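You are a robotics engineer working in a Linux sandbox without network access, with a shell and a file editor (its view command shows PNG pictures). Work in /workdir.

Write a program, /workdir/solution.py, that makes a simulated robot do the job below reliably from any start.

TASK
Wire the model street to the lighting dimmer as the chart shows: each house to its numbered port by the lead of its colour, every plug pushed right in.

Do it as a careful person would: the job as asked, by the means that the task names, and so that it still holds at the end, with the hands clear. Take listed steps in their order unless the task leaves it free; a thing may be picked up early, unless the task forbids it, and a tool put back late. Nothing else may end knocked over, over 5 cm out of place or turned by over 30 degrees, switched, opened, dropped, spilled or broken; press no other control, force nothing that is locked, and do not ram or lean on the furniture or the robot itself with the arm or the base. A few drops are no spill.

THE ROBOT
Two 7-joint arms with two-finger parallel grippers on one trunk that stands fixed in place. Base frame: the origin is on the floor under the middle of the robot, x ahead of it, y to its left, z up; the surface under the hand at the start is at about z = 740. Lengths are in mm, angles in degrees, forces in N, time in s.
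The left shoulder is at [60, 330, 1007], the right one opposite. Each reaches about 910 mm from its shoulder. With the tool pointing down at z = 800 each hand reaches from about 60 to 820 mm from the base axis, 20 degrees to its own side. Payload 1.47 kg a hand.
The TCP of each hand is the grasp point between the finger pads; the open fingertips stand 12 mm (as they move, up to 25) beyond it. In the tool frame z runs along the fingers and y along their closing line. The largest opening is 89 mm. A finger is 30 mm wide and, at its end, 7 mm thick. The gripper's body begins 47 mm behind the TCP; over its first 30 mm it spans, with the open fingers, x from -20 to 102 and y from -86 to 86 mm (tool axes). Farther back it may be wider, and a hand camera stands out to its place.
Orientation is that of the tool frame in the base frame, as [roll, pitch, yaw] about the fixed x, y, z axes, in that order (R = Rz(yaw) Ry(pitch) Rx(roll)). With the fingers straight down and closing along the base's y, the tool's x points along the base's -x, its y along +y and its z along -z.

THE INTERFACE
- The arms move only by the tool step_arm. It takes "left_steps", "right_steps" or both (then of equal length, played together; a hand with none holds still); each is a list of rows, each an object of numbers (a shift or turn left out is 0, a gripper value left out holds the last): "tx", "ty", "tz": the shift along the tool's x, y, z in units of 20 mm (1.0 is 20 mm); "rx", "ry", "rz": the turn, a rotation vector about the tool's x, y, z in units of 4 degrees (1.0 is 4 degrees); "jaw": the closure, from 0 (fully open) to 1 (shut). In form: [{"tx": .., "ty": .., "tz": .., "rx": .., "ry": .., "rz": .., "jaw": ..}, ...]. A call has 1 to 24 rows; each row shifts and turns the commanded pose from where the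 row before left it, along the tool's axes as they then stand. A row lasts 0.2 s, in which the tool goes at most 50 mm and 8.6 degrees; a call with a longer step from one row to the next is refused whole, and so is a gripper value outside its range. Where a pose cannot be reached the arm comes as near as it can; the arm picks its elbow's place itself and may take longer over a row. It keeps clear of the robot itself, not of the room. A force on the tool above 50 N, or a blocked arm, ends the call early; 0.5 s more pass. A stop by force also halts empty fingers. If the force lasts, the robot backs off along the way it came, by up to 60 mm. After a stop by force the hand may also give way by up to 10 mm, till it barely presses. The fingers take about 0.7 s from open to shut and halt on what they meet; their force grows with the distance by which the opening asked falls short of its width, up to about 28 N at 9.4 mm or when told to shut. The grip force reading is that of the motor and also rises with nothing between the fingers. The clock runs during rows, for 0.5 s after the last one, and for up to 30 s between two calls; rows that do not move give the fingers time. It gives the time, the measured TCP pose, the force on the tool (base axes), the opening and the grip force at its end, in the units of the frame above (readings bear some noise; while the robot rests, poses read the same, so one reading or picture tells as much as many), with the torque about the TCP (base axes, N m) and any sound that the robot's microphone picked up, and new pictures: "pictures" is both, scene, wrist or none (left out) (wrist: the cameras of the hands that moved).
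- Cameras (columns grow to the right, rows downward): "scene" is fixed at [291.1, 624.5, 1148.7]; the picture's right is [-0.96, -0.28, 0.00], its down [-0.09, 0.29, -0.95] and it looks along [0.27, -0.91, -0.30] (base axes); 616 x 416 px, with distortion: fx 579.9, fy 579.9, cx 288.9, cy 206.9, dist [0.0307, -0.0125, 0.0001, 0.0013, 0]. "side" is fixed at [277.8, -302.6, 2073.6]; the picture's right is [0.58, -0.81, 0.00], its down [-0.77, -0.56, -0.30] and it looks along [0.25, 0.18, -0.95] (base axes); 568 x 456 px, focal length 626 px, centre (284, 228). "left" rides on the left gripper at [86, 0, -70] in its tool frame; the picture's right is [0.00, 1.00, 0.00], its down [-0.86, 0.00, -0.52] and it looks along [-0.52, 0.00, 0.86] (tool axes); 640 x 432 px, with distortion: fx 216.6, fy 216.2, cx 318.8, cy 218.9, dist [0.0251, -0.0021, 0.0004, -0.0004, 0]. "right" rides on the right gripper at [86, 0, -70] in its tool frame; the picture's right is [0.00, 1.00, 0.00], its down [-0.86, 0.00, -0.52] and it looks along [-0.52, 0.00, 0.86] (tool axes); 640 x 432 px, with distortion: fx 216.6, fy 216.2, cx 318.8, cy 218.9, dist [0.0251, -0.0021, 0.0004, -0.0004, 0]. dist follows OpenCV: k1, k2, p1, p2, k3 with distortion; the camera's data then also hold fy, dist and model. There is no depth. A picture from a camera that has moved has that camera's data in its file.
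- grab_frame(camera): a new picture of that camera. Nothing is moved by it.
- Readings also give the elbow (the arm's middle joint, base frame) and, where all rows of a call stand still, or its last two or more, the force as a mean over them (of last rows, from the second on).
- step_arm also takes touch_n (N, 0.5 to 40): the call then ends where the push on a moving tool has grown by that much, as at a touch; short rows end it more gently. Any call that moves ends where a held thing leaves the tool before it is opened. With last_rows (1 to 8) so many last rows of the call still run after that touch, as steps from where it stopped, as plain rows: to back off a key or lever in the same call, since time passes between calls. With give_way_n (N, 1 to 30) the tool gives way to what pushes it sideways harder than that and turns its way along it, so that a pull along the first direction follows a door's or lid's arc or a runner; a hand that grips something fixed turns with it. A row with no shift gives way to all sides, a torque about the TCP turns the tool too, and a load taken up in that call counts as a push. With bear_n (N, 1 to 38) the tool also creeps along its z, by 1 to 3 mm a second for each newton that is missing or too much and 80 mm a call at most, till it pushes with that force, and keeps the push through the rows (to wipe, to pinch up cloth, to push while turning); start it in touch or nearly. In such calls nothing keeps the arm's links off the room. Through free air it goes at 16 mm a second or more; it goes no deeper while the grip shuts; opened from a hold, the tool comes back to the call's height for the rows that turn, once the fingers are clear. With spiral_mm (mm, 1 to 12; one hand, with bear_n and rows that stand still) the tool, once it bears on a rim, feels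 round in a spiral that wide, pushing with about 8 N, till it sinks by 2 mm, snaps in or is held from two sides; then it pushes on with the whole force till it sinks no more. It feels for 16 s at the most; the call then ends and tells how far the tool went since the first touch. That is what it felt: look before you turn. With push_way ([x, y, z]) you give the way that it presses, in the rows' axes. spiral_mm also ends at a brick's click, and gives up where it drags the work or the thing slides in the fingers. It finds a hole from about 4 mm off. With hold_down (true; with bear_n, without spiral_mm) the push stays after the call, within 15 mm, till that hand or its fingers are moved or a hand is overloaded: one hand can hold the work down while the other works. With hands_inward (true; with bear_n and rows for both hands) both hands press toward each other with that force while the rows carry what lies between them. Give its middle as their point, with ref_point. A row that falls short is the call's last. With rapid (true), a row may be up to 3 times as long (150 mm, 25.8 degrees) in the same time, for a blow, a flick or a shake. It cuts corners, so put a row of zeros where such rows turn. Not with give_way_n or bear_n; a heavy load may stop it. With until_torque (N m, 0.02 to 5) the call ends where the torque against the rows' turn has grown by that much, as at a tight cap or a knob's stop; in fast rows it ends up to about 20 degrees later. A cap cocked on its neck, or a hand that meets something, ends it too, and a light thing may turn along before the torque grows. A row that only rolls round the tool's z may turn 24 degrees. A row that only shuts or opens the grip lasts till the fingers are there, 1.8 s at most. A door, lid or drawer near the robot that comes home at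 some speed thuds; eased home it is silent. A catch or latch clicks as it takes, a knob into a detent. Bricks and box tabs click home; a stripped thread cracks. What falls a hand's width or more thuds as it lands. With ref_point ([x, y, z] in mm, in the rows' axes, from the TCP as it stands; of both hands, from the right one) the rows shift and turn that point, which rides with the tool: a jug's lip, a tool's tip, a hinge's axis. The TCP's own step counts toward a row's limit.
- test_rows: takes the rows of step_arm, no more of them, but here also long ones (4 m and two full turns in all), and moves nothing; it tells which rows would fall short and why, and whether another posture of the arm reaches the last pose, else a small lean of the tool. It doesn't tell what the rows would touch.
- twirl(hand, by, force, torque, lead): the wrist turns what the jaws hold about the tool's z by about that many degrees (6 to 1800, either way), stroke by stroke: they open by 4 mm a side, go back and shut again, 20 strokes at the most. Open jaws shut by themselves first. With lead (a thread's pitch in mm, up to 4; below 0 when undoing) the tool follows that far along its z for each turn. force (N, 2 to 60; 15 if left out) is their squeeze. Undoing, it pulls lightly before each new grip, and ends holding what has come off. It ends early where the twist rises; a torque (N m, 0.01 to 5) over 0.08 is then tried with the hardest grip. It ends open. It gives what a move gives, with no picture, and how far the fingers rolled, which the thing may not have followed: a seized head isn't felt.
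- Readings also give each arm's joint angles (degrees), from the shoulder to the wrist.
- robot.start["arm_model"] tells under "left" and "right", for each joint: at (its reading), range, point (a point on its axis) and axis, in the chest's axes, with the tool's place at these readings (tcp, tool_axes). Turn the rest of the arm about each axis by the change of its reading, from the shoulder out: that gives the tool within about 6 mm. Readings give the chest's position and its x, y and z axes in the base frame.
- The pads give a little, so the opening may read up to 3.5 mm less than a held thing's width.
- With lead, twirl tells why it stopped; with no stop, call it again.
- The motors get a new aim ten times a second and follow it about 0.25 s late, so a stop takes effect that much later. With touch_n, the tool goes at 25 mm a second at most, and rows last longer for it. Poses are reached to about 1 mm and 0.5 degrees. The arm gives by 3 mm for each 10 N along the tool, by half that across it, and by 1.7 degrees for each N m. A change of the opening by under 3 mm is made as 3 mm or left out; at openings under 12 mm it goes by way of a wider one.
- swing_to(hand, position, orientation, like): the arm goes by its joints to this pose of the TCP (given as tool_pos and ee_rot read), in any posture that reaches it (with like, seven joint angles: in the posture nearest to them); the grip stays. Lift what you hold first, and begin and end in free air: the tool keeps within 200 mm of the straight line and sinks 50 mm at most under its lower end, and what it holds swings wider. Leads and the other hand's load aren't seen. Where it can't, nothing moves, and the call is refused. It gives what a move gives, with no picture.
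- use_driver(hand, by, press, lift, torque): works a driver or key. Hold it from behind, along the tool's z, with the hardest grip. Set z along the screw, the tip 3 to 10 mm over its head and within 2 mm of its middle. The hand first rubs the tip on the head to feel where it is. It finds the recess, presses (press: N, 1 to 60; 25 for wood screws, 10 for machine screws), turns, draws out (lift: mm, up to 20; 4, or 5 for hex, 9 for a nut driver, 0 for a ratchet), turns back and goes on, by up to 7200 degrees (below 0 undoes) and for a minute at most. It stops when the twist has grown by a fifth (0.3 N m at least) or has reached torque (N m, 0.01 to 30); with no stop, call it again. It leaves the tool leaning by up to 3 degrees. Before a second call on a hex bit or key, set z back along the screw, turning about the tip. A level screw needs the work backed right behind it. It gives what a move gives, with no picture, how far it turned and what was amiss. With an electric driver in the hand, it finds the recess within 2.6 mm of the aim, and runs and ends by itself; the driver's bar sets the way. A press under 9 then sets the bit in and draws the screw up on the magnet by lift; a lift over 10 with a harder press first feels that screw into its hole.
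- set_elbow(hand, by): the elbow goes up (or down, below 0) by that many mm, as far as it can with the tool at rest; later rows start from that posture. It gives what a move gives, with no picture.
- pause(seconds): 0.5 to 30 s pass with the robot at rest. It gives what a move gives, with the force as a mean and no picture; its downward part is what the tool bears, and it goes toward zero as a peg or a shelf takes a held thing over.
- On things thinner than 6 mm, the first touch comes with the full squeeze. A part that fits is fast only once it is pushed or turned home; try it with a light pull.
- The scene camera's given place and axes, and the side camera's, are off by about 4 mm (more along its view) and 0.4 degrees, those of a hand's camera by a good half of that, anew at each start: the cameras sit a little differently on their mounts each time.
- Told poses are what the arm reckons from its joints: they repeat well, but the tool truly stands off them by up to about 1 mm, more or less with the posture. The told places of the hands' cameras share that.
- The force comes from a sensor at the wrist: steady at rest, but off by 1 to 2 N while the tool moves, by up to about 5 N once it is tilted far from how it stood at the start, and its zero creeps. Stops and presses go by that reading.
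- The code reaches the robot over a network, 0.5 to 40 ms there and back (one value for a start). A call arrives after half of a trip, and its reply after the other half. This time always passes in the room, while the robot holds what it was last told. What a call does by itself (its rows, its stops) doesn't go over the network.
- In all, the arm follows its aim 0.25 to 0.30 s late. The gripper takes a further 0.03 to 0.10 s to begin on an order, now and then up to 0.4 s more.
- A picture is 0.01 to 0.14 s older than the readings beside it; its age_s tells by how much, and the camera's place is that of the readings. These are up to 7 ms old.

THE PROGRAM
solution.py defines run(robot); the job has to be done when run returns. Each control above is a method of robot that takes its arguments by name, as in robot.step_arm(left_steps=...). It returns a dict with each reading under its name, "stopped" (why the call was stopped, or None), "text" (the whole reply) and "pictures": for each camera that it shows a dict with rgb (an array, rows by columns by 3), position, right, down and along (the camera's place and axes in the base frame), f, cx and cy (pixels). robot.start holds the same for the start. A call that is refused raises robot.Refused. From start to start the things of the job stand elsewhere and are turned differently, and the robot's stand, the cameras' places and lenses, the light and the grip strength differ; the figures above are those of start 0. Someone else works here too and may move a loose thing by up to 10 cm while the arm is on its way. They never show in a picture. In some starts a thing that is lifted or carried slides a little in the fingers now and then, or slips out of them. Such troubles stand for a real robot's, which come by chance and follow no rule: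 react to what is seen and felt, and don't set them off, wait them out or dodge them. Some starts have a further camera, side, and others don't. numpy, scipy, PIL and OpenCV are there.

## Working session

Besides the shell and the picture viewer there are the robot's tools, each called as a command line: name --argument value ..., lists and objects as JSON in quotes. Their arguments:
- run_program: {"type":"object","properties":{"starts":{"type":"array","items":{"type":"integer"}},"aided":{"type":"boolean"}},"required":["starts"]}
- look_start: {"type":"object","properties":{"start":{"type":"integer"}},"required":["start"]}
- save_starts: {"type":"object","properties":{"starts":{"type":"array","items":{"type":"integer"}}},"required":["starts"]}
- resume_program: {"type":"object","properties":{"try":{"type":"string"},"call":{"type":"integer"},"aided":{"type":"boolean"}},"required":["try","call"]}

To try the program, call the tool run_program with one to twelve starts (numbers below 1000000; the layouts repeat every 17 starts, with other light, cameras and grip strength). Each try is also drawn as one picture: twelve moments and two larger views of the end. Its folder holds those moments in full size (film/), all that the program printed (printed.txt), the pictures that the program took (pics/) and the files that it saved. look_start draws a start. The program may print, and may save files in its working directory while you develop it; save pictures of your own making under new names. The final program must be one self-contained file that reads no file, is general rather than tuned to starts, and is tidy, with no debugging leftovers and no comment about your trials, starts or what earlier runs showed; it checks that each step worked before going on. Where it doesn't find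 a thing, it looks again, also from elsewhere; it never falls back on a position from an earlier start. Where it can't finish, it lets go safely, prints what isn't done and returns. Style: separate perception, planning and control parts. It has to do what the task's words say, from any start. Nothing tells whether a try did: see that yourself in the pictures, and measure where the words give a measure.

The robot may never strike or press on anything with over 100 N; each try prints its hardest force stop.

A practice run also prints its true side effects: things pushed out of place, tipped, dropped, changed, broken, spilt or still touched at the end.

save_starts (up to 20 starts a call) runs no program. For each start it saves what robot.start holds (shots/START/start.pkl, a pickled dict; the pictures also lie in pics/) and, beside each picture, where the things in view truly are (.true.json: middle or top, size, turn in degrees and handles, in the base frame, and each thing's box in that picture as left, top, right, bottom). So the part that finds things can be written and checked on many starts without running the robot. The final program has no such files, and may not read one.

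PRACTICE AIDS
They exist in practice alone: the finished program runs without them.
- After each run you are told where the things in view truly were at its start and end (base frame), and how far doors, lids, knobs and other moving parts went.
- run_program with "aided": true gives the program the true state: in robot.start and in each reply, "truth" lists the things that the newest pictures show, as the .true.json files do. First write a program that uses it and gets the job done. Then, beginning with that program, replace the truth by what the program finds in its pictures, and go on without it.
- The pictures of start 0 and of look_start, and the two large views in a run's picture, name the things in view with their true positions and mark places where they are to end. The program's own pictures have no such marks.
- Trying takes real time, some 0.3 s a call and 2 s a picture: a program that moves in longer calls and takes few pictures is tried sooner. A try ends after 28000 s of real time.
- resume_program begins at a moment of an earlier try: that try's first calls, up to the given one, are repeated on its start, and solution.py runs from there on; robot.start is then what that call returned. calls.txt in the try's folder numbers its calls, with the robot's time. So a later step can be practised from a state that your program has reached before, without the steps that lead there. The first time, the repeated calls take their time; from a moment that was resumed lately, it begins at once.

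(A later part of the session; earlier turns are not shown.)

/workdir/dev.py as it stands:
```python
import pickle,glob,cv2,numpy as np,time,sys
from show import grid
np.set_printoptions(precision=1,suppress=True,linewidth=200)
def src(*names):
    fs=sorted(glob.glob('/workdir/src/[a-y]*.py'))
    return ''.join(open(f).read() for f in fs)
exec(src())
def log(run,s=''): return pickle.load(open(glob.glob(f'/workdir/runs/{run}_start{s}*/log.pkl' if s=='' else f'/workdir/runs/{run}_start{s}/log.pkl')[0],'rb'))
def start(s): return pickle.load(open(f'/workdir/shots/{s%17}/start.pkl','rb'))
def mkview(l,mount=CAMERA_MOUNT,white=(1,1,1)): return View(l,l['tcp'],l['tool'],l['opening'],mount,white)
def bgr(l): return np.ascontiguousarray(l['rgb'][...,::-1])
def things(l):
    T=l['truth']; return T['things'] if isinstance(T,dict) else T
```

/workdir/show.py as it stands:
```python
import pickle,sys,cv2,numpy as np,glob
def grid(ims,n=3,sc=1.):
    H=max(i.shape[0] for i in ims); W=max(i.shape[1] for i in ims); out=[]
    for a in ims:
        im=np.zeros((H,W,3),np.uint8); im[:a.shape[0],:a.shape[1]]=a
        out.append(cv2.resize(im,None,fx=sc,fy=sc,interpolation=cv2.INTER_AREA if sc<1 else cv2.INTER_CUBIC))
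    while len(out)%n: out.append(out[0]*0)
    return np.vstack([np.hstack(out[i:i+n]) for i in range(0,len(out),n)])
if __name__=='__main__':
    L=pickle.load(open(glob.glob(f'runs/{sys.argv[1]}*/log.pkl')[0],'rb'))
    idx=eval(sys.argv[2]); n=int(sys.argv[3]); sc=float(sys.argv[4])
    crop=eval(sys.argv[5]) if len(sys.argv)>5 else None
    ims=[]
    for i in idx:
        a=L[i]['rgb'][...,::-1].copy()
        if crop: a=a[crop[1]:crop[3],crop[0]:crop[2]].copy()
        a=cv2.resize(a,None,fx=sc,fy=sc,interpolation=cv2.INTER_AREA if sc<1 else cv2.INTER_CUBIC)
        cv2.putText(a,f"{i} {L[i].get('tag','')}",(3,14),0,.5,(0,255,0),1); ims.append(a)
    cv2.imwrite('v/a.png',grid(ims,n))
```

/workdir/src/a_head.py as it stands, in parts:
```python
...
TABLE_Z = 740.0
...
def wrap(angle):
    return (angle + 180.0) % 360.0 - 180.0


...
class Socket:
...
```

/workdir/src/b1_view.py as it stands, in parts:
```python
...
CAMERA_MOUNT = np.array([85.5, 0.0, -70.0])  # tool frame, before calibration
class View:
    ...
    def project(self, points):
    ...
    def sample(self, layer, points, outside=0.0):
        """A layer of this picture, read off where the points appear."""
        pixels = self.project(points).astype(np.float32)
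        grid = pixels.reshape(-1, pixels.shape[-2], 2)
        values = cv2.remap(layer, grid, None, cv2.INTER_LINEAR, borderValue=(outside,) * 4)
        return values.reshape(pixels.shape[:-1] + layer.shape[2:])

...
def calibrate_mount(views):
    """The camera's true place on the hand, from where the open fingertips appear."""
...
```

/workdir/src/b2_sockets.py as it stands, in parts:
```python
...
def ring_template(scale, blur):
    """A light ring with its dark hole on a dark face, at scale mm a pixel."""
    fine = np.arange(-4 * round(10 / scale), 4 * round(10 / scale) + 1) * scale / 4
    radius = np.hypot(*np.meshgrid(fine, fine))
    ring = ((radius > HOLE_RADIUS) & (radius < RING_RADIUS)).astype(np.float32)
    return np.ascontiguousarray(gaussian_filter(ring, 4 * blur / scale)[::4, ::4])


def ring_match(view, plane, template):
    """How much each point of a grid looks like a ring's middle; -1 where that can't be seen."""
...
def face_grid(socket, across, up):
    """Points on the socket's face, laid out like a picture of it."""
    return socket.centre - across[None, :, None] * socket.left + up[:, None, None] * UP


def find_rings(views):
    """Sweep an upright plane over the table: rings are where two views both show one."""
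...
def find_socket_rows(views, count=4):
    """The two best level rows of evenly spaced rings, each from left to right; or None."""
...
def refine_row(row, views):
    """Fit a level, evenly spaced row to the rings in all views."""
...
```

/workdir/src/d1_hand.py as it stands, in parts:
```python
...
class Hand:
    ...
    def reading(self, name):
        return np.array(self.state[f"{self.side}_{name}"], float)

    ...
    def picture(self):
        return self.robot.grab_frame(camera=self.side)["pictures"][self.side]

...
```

View /workdir/v/a.png

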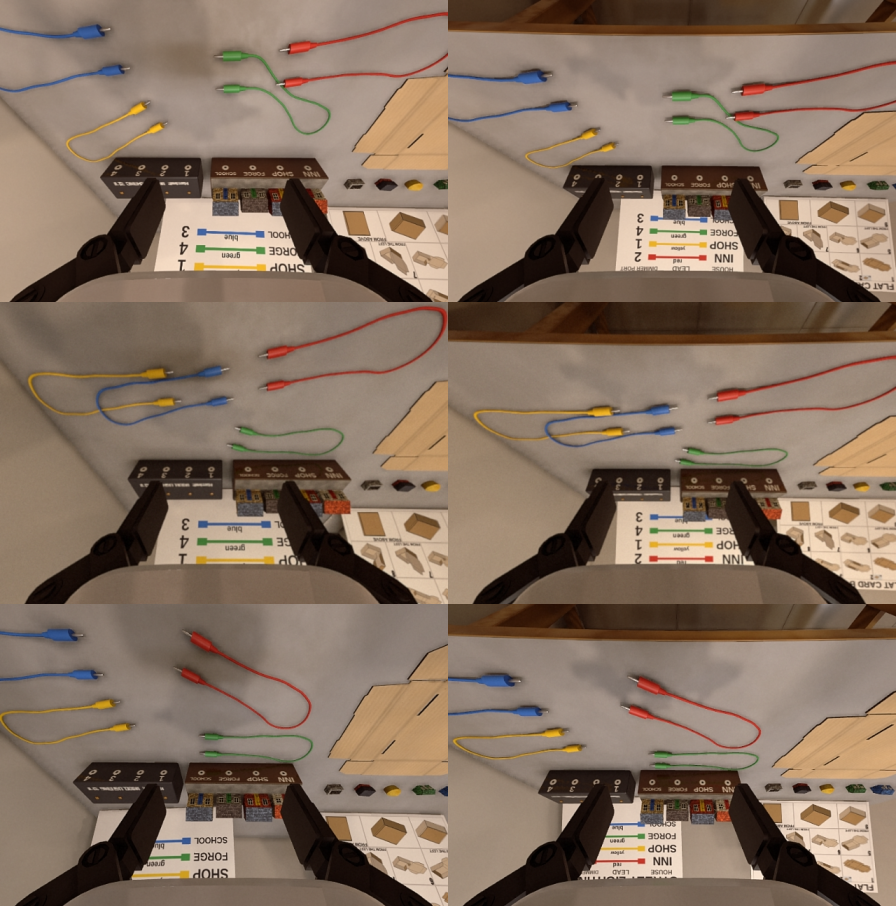

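View /workdir/runs/010_start1/film.png

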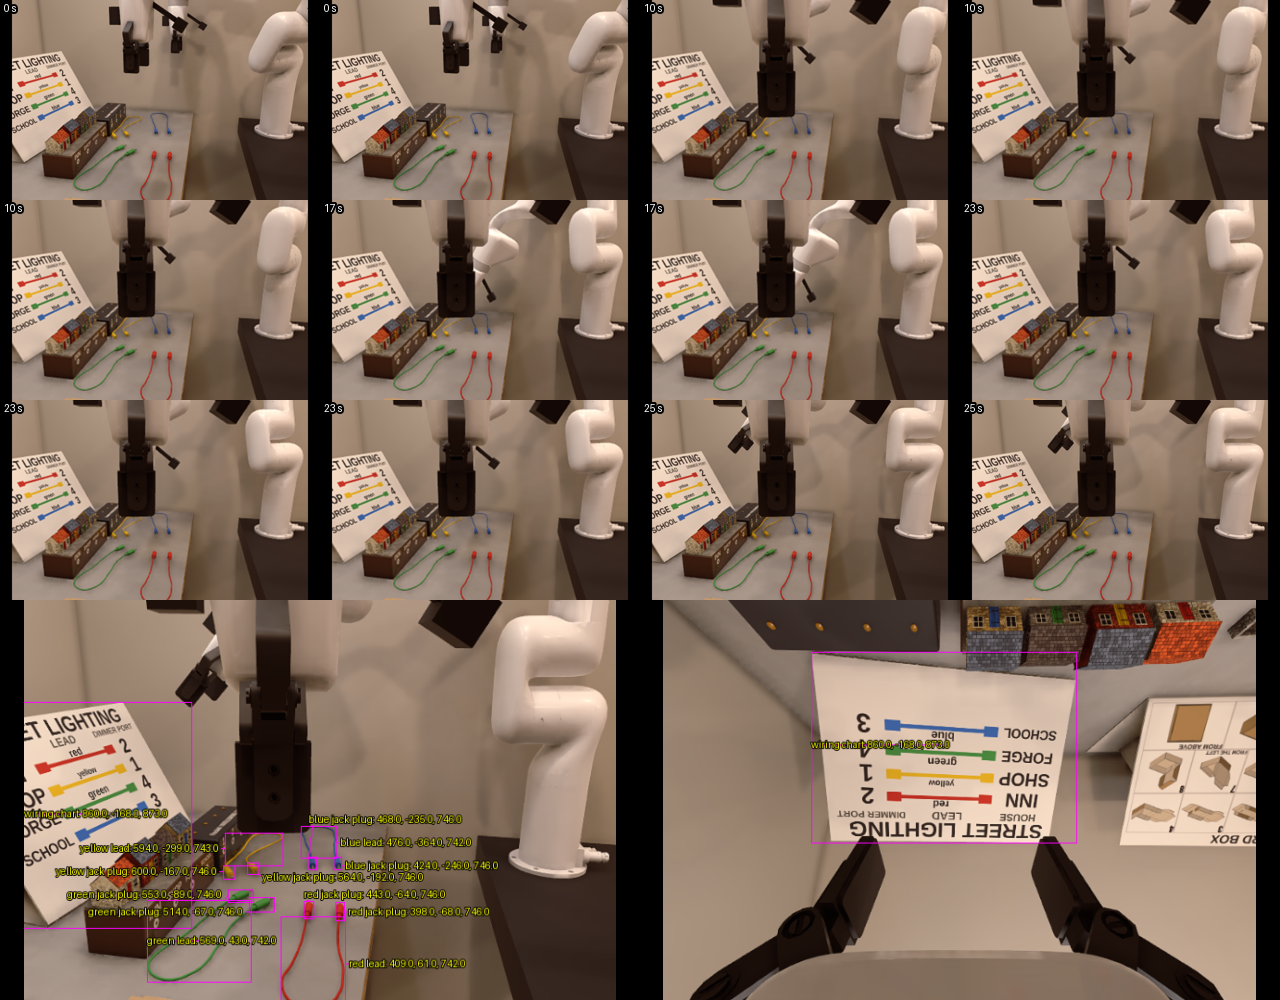

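```bash
cd /workdir && cat > t.py <<'E'
from dev import *
for s in (4,5,7,15,16,3):
    L=log('010',s); m=calibrate_mount([mkview(L[0])]); V=[mkview(l,m) for l in L[:2]]
    dy={4:-50,15:-100}.get(s,0)
    print(s,m-CAMERA_MOUNT)
    for v in V:
        out=[]
        for y in (66,6,-54,-114,-195,-245,-295,-345):
            so=Socket(np.array([668,y+dy,773.]),0); st=np.arange(-14,14.1); pl=face_grid(so,st,st)
            out.append([ring_match(v,pl,ring_template(1.,b)).max() for b in (1.2,2.0)])
        print('  ',np.round(np.array(out).T*100).astype(int).tolist())
    r,sc=find_rings(V); print(np.c_[r,sc*100][:12].astype(int).tolist())
# wall position
ims=[]
for s in (1,3,11,13):
    L=log('010',s); m=calibrate_mount([mkview(L[0])]); v=mkview(L[5],m)
    X,Y=np.meshgrid(np.arange(250,700,1.),np.arange(-600,-300,1.),indexing='ij')
    a=v.sample(v.rgb,np.dstack([X,Y,X*0+740]))[...,::-1].astype(np.uint8).copy(); a[::10,100]=(0,255,0); ims.append(a)
cv2.imwrite('v/a.png',grid(ims,4))
E
python3 t.py
```

```text
4 [-2.5  0.6  1.2]
   [[96, 97, 97, 97, 96, 95, 95, 98], [93, 94, 93, 93, 93, 92, 92, 93]]
   [[96, 97, 97, 96, 97, 97, -100, 98], [92, 93, 93, 92, 93, 93, -100, 94]]
[[669, -297, 771, 96], [669, -104, 772, 95], [669, -164, 772, 95], [669, -247, 771, 95], [669, 16, 773, 95], [669, -44, 773, 94], [669, -398, 770, 94], [669, -398, 788, 69], [669, 27, 790, 65], [669, -296, 789, 62], [705, -31, 758, 62], [708, -166, 755, 60]]
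5 [ 2.   0.5 -3.1]
   [[96, 97, 96, 97, 96, 96, 96, 97], [95, 96, 95, 96, 95, 96, 96, 96]]
   [[95, 53, 97, 97, 96, 96, 96, -100], [93, 60, 96, 97, 95, 95, 95, -100]]
[[666, -115, 774, 96], [666, -296, 773, 96], [666, -246, 773, 96], [666, -196, 773, 95], [666, -56, 774, 95], [666, 63, 774, 95], [666, 19, 791, 77], [669, -297, 789, 68], [717, -55, 770, 65], [666, 74, 791, 65], [708, -258, 755, 64], [669, -246, 789, 63]]
7 [-1.4 -0.8 -3.1]
   [[95, 96, 97, 97, 98, 97, 97, 97], [92, 92, 92, 91, 92, 92, 92, 93]]
   [[96, -100, 96, 97, 98, 99, 98, -100], [90, -100, 91, 93, 94, 94, 93, -100]]
[[666, -196, 774, 97], [666, -295, 774, 97], [666, -246, 774, 96], [666, -115, 774, 96], [666, -55, 774, 96], [666, 64, 773, 94], [666, 76, 791, 64], [708, -257, 755, 63], [675, -137, 804, 62], [705, -109, 756, 60], [723, -53, 767, 60], [675, -70, 805, 58]]
15 [-1.4 -0.1  2. ]
   [[95, 96, 96, 96, 98, 97, 94, 91], [89, 91, 91, 91, 94, 93, 90, 89]]
   [[96, 96, 98, 96, 96, 30, 97, 98], [90, 91, 92, 91, 90, 38, 92, 93]]
[[669, -157, 774, 96], [669, -38, 775, 95], [669, -217, 774, 95], [669, -98, 775, 94], [669, -299, 773, 94], [666, -448, 774, 94], [666, -398, 775, 93], [669, -450, 790, 68], [669, -399, 790, 66], [669, -82, 792, 64], [708, -20, 758, 60], [741, -448, 761, 60]]
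16 [-0.6 -2.  -1.3]
   [[91, 94, 95, 95, 94, 90, 93, 93], [93, 96, 97, 96, 96, 92, 95, 96]]
   [[95, -100, 95, 96, 92, 92, 95, -100], [96, -100, 97, 97, 94, 93, 96, -100]]
[[666, -55, 774, 95], [666, -115, 774, 94], [666, -295, 774, 93], [666, 64, 774, 91], [666, -196, 774, 90], [666, -246, 774, 89], [669, -296, 790, 70], [666, 75, 791, 66], [720, -52, 769, 66], [669, -246, 789, 65], [675, -135, 805, 65], [666, -100, 790, 64]]
3 [ 3.6 -0.1 -4.1]
   [[92, 94, 95, 95, 92, 91, 92, 93], [94, 97, 96, 97, 95, 94, 95, 95]]
   [[96, 70, 95, 95, 94, 94, 95, 74], [96, 74, 97, 97, 95, 96, 97, 77]]
[[669, -114, 772, 95], [669, -54, 772, 95], [669, -297, 771, 92], [669, 66, 772, 92], [666, -196, 774, 91], [669, -247, 771, 91], [669, 21, 790, 81], [669, 8, 772, 77], [669, -348, 769, 73], [597, -270, 803, 71], [669, -296, 789, 71], [723, -54, 768, 66]]
```

View /workdir/v/a.png

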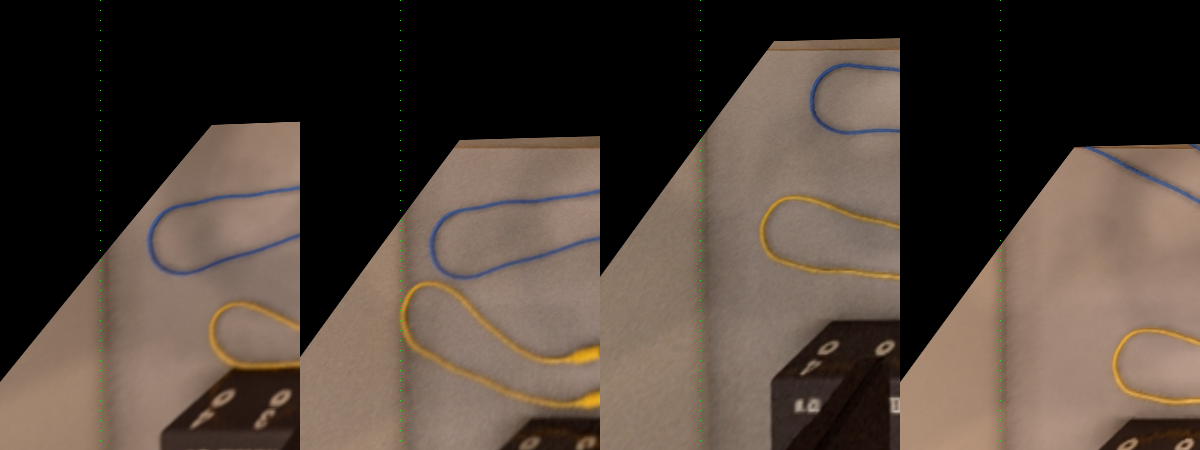

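```bash
cd /workdir && cat > t.py <<'E'
from dev import *
FACE={1:618,10:568,11:568,6:618}
def hs(v,P):
    c=v.sample(v.rgb,np.array(P,float).reshape(1,-1,3))[0]; h=cv2.cvtColor(c[None].astype(np.float32),cv2.COLOR_RGB2HSV)[0]; h[:,0]=wrap(h[:,0]-100)+100; return h
for s in (1,3,4,5,7,10,11,13,15,16):
    L=log('010',s); m=calibrate_mount([mkview(L[0])]); v=mkview(L[0],m); f=FACE.get(s,668); dy={4:-50,15:-100}.get(s,0)
    X,Y=np.meshgrid(np.arange(f-170,f-20,3.),np.arange(-345,66,3.)+dy); G=np.dstack([X,Y,X*0+740])
    c=v.sample(v.rgb,G,np.nan).reshape(-1,3); w=np.nanmedian(c,0); v=mkview(L[0],m,w)
    o=f'{s:2d} w{w.astype(int)}'
    for col in('red','yellow','green','blue'):
        P=[t['centre'] for t in things(L[0]) if t['name']==col+' jack plug']
        h=hs(v,P); h=h[h[:,2]>0]; o+=f' {col[0]}:'+' '.join(f'{a:.0f}/{b:.2f}/{c:.1f}' for a,b,c in h[:1])
    h=hs(v,G); h=h[h[:,2]>0]; o+=' tab s95 %.2f'%np.percentile(h[:,1],88)
    for n,P in(('card',[[f-60+i,220+dy,741] for i in range(0,30,3)]),('face',[[f,36+dy-60*j,760+i] for i in range(0,20,3) for j in range(3)]),('wall',[[f-20,-497+dy,760+i] for i in range(0,20,3)])):
        h=np.median(hs(v,P),0); o+=f' {n} {h[0]:.0f}/{h[1]:.2f}/{h[2]:.1f}'
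    print(o)
ims=[]
for s in (3,10): L=log('010',s); ims+=[bgr(L[i]) for i in (2,4,6)]
cv2.imwrite('v/a.png',grid(ims,3,.9))
E
python3 t.py
```

```text
 1 w[175 149 132] r:4/0.60/1.5 y:49/0.78/1.5 g:129/0.44/1.2 b:220/0.65/1.2 tab s95 0.08 card 35/0.31/1.3 face 21/0.58/0.4 wall 31/0.08/0.9
 3 w[165 143 132] r:4/0.58/1.4 y:49/0.82/1.5 g:127/0.41/1.1 b:219/0.66/1.1 tab s95 0.08 card 37/0.33/1.2 face 21/0.60/0.4 wall 40/0.10/1.0
 4 w[165 147 134] r:6/0.68/1.3 y:48/0.81/1.5 g:124/0.38/1.1 b:219/0.68/1.1 tab s95 0.04 card 36/0.33/1.2 face 21/0.61/0.4 wall 40/0.10/1.0
 5 w[141 125 112] r:3/0.57/1.4 y:46/0.86/1.3 g:128/0.40/1.1 b:219/0.58/1.2 tab s95 0.08 card 37/0.33/1.3 face 22/0.62/0.4 wall 41/0.10/1.0
 7 w[152 138 131] r:4/0.62/1.4 y:48/0.75/1.4 g:127/0.41/1.1 b:219/0.60/1.3 tab s95 0.20 card 37/0.32/1.3 face 20/0.58/0.4 wall 41/0.10/1.0
10 w[141 120 106] r: y:47/0.78/1.4 g:126/0.45/1.2 b:219/0.67/1.1 tab s95 0.20 card 0/0.00/0.0 face 23/0.49/0.4 wall 43/0.06/1.0
11 w[144 128 114] r: y:45/0.83/1.2 g:130/0.36/1.2 b: tab s95 0.11 card 0/0.00/0.0 face 21/0.46/0.4 wall 28/0.07/0.9
13 w[182 153 137] r:5/0.65/1.3 y:64/0.50/1.5 g:127/0.41/1.1 b:220/0.61/1.0 tab s95 0.06 card 37/0.31/1.3 face 21/0.58/0.4 wall 39/0.09/1.0
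15 w[137 123 113] r:6/0.76/1.0 y:49/0.85/1.5 g:122/0.43/1.0 b:218/0.70/1.2 tab s95 0.05 card 38/0.32/1.3 face 22/0.67/0.4 wall 38/0.09/1.0
16 w[158 144 137] r:5/0.66/1.4 y:48/0.65/1.5 g:126/0.47/1.1 b:218/0.68/1.2 tab s95 0.07 card 37/0.32/1.3 face 22/0.59/0.4 wall 42/0.09/1.0
```

View /workdir/v/a.png

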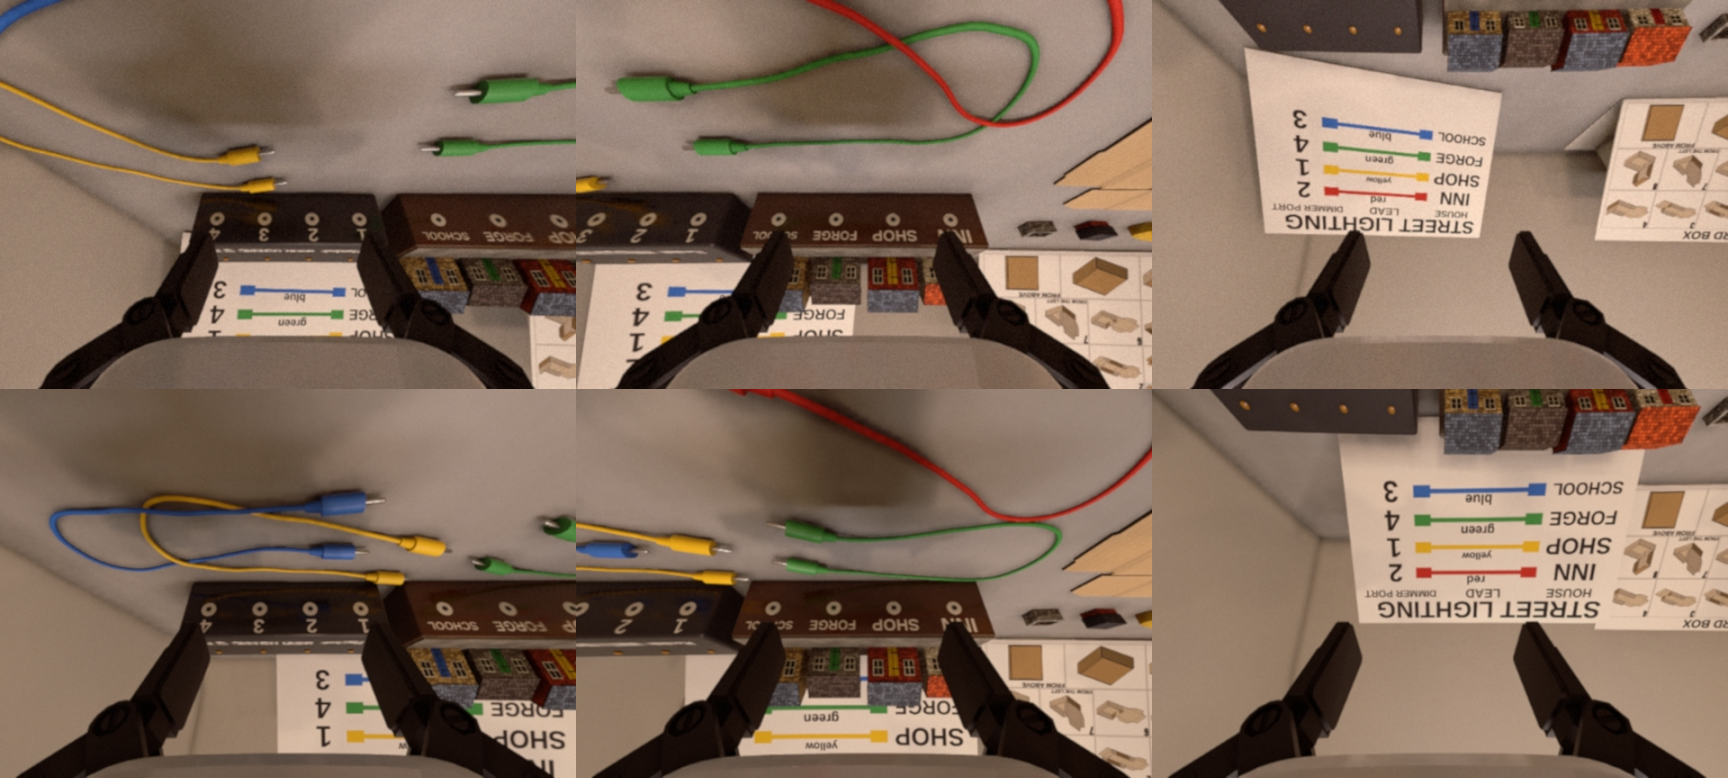

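```bash
cd /workdir && cat > src/b3_chart.py <<'E'


# ---- Colours and the chart ------------------------------------------------------------

# Hue, its leeway, and the saturation at which a pixel counts as half covered.
LEAD_COLOURS = {"red": (2, 13, 0.34), "yellow": (53, 17, 0.45), "green": (125, 40, 0.21), "blue": (220, 35, 0.32)}


def table_white(view, sockets):
    """The colour of the grey table before the sockets; pictures are divided by it."""
    points = np.array([[s.centre - d * s.inward for d in range(20, 150, 5)] for s in sockets])
    points[..., 2] = TABLE_Z
    return np.median(view.sample(view.rgb, points)[view.sample(view.clear, points) > 0.5], 0)


def colour_masks(view):
    """For each lead's colour, how far each pixel is covered by it, from 0 to 1."""
    hue, saturation, value = cv2.split(cv2.cvtColor(view.rgb, cv2.COLOR_RGB2HSV))
    lit = np.clip((saturation * value - 0.1) / 0.12, 0, 1) * np.clip((value - 0.3) / 0.15, 0, 1) * view.clear
    return {colour: lit * np.clip((leeway - np.abs(wrap(hue - middle))) / 6 + 0.5, 0, 1)
            * np.clip(saturation / half - 0.5, 0, 1)
            for colour, (middle, leeway, half) in LEAD_COLOURS.items()}


def find_bars(mask):
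    """The left and right ends of the largest straight, roughly level bars in a mask."""
    count, labels, stats, _ = cv2.connectedComponentsWithStats((mask > 0.5).astype(np.uint8))
    bars = []
    for index in 1 + np.argsort(-stats[1:count, cv2.CC_STAT_AREA])[:12]:
        pixels = np.argwhere(labels == index)[:, ::-1].astype(float)
        if len(pixels) < 60:
            break
        middle = pixels.mean(0)
        _, spread, ways = np.linalg.svd(pixels - middle, full_matrices=False)
        way = ways[0] * np.sign(ways[0, 0])
        if spread[0] > 7 * spread[1] and way[0] > 0.7:
            bars.append(middle + np.outer(np.percentile((pixels - middle) @ way, [1, 99]), way))
    return bars[:4]


def flatten_chart(view, pitch=40):
    """The chart seen square on, the colours of its rows, and the bars' ends in that picture."""
    masks = {colour: mask[::-1, ::-1] for colour, mask in colour_masks(view).items()}  # the camera is upside down
    grid = np.array([[(end, row) for end in (0, 1)] for row in range(len(masks))], float).reshape(-1, 2)
    fits = []
    for bars in itertools.product(*map(find_bars, masks.values())):
        order = np.argsort([bar[:, 1].mean() for bar in bars])
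        ends = np.array(bars)[order].reshape(-1, 2)
        warp = cv2.findHomography(grid, ends)[0]
        if warp is not None:
            error = np.abs(cv2.perspectiveTransform(grid[None], warp)[0] - ends).max()
            fits.append((error, [list(masks)[i] for i in order], warp))
    if not fits or min(fit[0] for fit in fits) > 2.5:
        return None
    _, colours, warp = min(fits, key=lambda fit: fit[0])
    middle = np.array(view.grey.shape[::-1]) - 1 - view.middle
    sides = np.linalg.norm(np.vstack([(warp[:2] - np.outer(middle, warp[2])) / view.focal[:, None], warp[2]]), axis=0)
    length = int(np.clip(pitch * sides[0] / sides[1], 2 * pitch, 10 * pitch))
    to_grid = np.array([[1 / length, 0, -1], [0, 1 / pitch, -0.5], [0, 0, 1]])
    paper = np.where(view.clear > 0, view.rgb.max(2), 0)[::-1, ::-1]
    flat = cv2.warpPerspective(paper, warp @ to_grid, (3 * length, len(colours) * pitch),
                               flags=cv2.INTER_CUBIC | cv2.WARP_INVERSE_MAP)
    return flat, colours, length


def ink_span(inked, start, gap):
    """The stretch of ink nearest to start, bridging gaps up to gap; None if it runs off the end."""
    places = np.flatnonzero(inked)
    if not len(places):
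        return None
    stretches = np.split(places, 1 + np.flatnonzero(np.diff(places) > gap))
    nearest = min(stretches, key=lambda stretch: np.abs(stretch - start).min())
    return None if nearest[0] == 0 or nearest[-1] == len(inked) - 1 else (nearest[0], nearest[-1] + 1)


def cut_out_text(strip, start):
    """The text nearest to column start of a strip of paper, as ink with a blank margin."""
    ink = np.clip(1 - strip / np.percentile(strip[:, max(0, start - 40):start + 40], 85), 0, 1)
    height = len(strip)
    columns = ink_span(ink[height // 3:-height // 3].max(0) > 0.25, start, height // 5)
    lines = columns and ink_span(ink[:, slice(*columns)].max(1) > 0.3, height // 2, 1)
    if not lines or lines[1] - lines[0] < height / 5:
        return None
    text = ink[lines[0] - 1:lines[1] + 1, max(0, columns[0] - 4):columns[1] + 4]
    return np.pad(np.maximum(text, 0.05), ((3, 3), (3, 3)), constant_values=0.05).astype(np.float32)


def read_chart(view):
    """For each lead's colour, the pictures of the texts left and right of its bar; or None."""
    chart = flatten_chart(view)
    if chart is None:
        return None
    flat, colours, length = chart
    texts = {colour: (cut_out_text(strip[:, :length - 4], length - 4), cut_out_text(strip[:, 2 * length + 4:], 0))
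             for colour, strip in zip(colours, np.split(flat, len(colours)))}
    return texts if all(text is not None for pair in texts.values() for text in pair) else None


def label_picture(views, socket):
    """The face above a socket, from the view that shows it best; half a millimetre a pixel."""
    plane = face_grid(socket, np.arange(-32, 32.1, 0.5), np.arange(31, 7.4, -0.5))

    def sharpness(view):
        corners = view.project(plane[[0, 0, -1, -1], [0, -1, -1, 0]]).astype(np.float32)
        return cv2.contourArea(corners) * view.sample(view.clear, plane).mean() ** 20

    view = max(views, key=sharpness)
    return view.sample(view.grey, plane)


def likeness(text, label):
    """How well a text from the chart matches the middle of a label, at the best size."""
    best = -1.0
    for height, stretch in itertools.product(np.geomspace(16, len(label), 14), (0.88, 1.0, 1.13)):
        width = round(height * stretch * text.shape[1] / len(text))
        if width < label.shape[1]:
            template = cv2.resize(text, (width, round(height)), interpolation=cv2.INTER_AREA)
            first = max(0, (label.shape[1] - width) // 2 - 7)
            best = max(best, cv2.matchTemplate(label[:, first:first + width + 14], template, cv2.TM_CCOEFF_NORMED).max())
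    return best


def match_texts(texts, labels):
    """Which label each text names, the mean likeness, and the lead over the next best reading."""
    table = np.array([[likeness(text, label) for label in labels] for text in texts])
    readings = sorted(((table[range(len(texts)), order].sum(), order)
                       for order in itertools.permutations(range(len(labels)), len(texts))), reverse=True)
    return readings[0][1], readings[0][0] / len(texts), readings[0][0] - readings[1][0]


def find_wiring(texts, rows, views):
    """For each lead's colour, its house's socket and its port; None unless the reading is clear."""
    labels = [[label_picture(views, socket) for socket in row] for row in rows]
    readings = []
    for sides in ((0, 1), (1, 0)):
        matches = [match_texts([pair[end] for pair in texts.values()], labels[side]) for end, side in enumerate(sides)]
        readings.append((min(match[1] for match in matches), sides, matches))
    fit, sides, matches = max(readings)
    if fit < 0.65 or min(match[2] for match in matches) < 0.15:
        return None
    return {colour: [rows[side][match[0][index]] for side, match in zip(sides, matches)]
            for index, colour in enumerate(texts)}
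E
cat > t.py <<'E'
from dev import *
ims=[]
for s in (1,3,10,11,13):
    L=log('010',s); m=calibrate_mount([mkview(L[0])]); V=[mkview(l,m) for l in L[:5]]
    rows=[refine_row(r,V) for r in find_socket_rows(V[:2])]
    w=table_white(V[0],rows[0]+rows[1]); V=[mkview(l,m,w) for l in L]
    t=time.time(); ch=flatten_chart(V[6]); tx=read_chart(V[6]); print(s,ch[1:],tx is not None)
    ims.append(cv2.cvtColor(np.clip(ch[0]*160,0,255).astype(np.uint8),8))
    for VV in (V[:5],V[:1]):
        labs=[[label_picture(VV,so) for so in r] for r in rows]
        for e in(0,1): print('  ',e,match_texts([p[e] for p in tx.values()],labs[e]),match_texts([p[e] for p in tx.values()],labs[1-e]))
        if len(VV)>1:ims.append(cv2.cvtColor(np.clip(np.vstack([np.hstack(l) for l in labs]+[np.hstack([np.pad(t,((0,60-t.shape[0]),(0,129-t.shape[1]))) for t in [p[e] for p in tx.values()]]) for e in (0,1)])*200,0,255).astype(np.uint8),8))
    print({c:[int(so.centre[1]) for so in p] for c,p in find_wiring(tx,rows,V[:5]).items()},time.time()-t)
cv2.imwrite('v/a.png',grid(ims,2))
E
python3 t.py
```

```text
1 (['red', 'yellow', 'green', 'blue'], 186) True
   0 ((0, 1, 2, 3), np.float32(0.86460793), np.float32(0.47755814)) ((3, 2, 1, 0), np.float32(0.28483218), np.float32(0.00088882446))
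   1 ((1, 0, 3, 2), np.float32(0.9231102), np.float32(0.30038428)) ((2, 1, 3, 0), np.float32(0.5179755), np.float32(0.016706944))
   0 ((0, 1, 2, 3), np.float32(0.71955913), np.float32(0.22506785)) ((3, 2, 0, 1), np.float32(0.23133323), np.float32(0.010394752))
   1 ((1, 0, 3, 2), np.float32(0.7904088), np.float32(0.17031407)) ((0, 3, 1, 2), np.float32(0.4531794), np.float32(0.028681993))
{'red': [66, -245], 'yellow': [6, -195], 'green': [-53, -345], 'blue': [-113, -295]} 1.9469363689422607
3 (['red', 'yellow', 'green', 'blue'], 187) True
   0 ((0, 1, 2, 3), np.float32(0.7806198), np.float32(0.2507851)) ((3, 2, 0, 1), np.float32(0.37203616), np.float32(0.0054967403))
   1 ((1, 0, 3, 2), np.float32(0.9131931), np.float32(0.2998631)) ((1, 0, 3, 2), np.float32(0.52490216), np.float32(0.00985074))
   0 ((0, 1, 2, 3), np.float32(0.6500138), np.float32(0.087677)) ((2, 0, 1, 3), np.float32(0.32032946), np.float32(0.008479834))
   1 ((1, 0, 3, 2), np.float32(0.7743971), np.float32(0.17746592)) ((0, 1, 2, 3), np.float32(0.49072123), np.float32(0.015236378))
{'red': [66, -245], 'yellow': [6, -195], 'green': [-53, -345], 'blue': [-113, -295]} 1.8435513973236084
10 (['red', 'yellow', 'green', 'blue'], 187) True
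   0 ((0, 1, 2, 3), np.float32(0.75105554), np.float32(0.27257133)) ((3, 2, 1, 0), np.float32(0.32894596), np.float32(0.005781889))
   1 ((1, 0, 3, 2), np.float32(0.9228282), np.float32(0.3052349)) ((1, 0, 2, 3), np.float32(0.52651787), np.float32(0.016342163))
   0 ((0, 1, 2, 3), np.float32(0.63254774), np.float32(0.15810966)) ((3, 2, 0, 1), np.float32(0.28046584), np.float32(0.0024684668))
   1 ((1, 0, 3, 2), np.float32(0.79156107), np.float32(0.1889131)) ((0, 2, 3, 1), np.float32(0.49296567), np.float32(0.011536002))
{'red': [64, -247], 'yellow': [4, -197], 'green': [-55, -347], 'blue': [-115, -297]} 1.8371562957763672
11 (['red', 'yellow', 'green', 'blue'], 188) True
   0 ((0, 1, 2, 3), np.float32(0.7691481), np.float32(0.17460942)) ((2, 3, 0, 1), np.float32(0.31712714), np.float32(0.0093503))
   1 ((1, 0, 3, 2), np.float32(0.9519168), np.float32(0.3772664)) ((2, 0, 1, 3), np.float32(0.5537884), np.float32(0.008960485))
   0 ((0, 1, 2, 3), np.float32(0.7123281), np.float32(0.14033031)) ((3, 2, 0, 1), np.float32(0.3213334), np.float32(0.024381995))
   1 ((1, 0, 3, 2), np.float32(0.8791814), np.float32(0.2748561)) ((2, 3, 1, 0), np.float32(0.52992594), np.float32(0.05466962))
{'red': [66, -245], 'yellow': [6, -195], 'green': [-53, -345], 'blue': [-113, -295]} 1.821033000946045
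13 (['red', 'yellow', 'green', 'blue'], 187) True
   0 ((0, 1, 2, 3), np.float32(0.91288424), np.float32(0.6151047)) ((3, 1, 0, 2), np.float32(0.25520065), np.float32(0.0073034763))
   1 ((1, 0, 3, 2), np.float32(0.9591569), np.float32(0.3784926)) ((2, 0, 1, 3), np.float32(0.55631775), np.float32(0.019511938))
   0 ((0, 1, 2, 3), np.float32(0.7751849), np.float32(0.4049213)) ((3, 0, 1, 2), np.float32(0.26168427), np.float32(0.010264635))
   1 ((1, 0, 3, 2), np.float32(0.8902108), np.float32(0.2627356)) ((0, 1, 3, 2), np.float32(0.52400446), np.float32(0.004395008))
{'red': [65, -246], 'yellow': [5, -196], 'green': [-54, -346], 'blue': [-114, -296]} 1.8882665634155273
```

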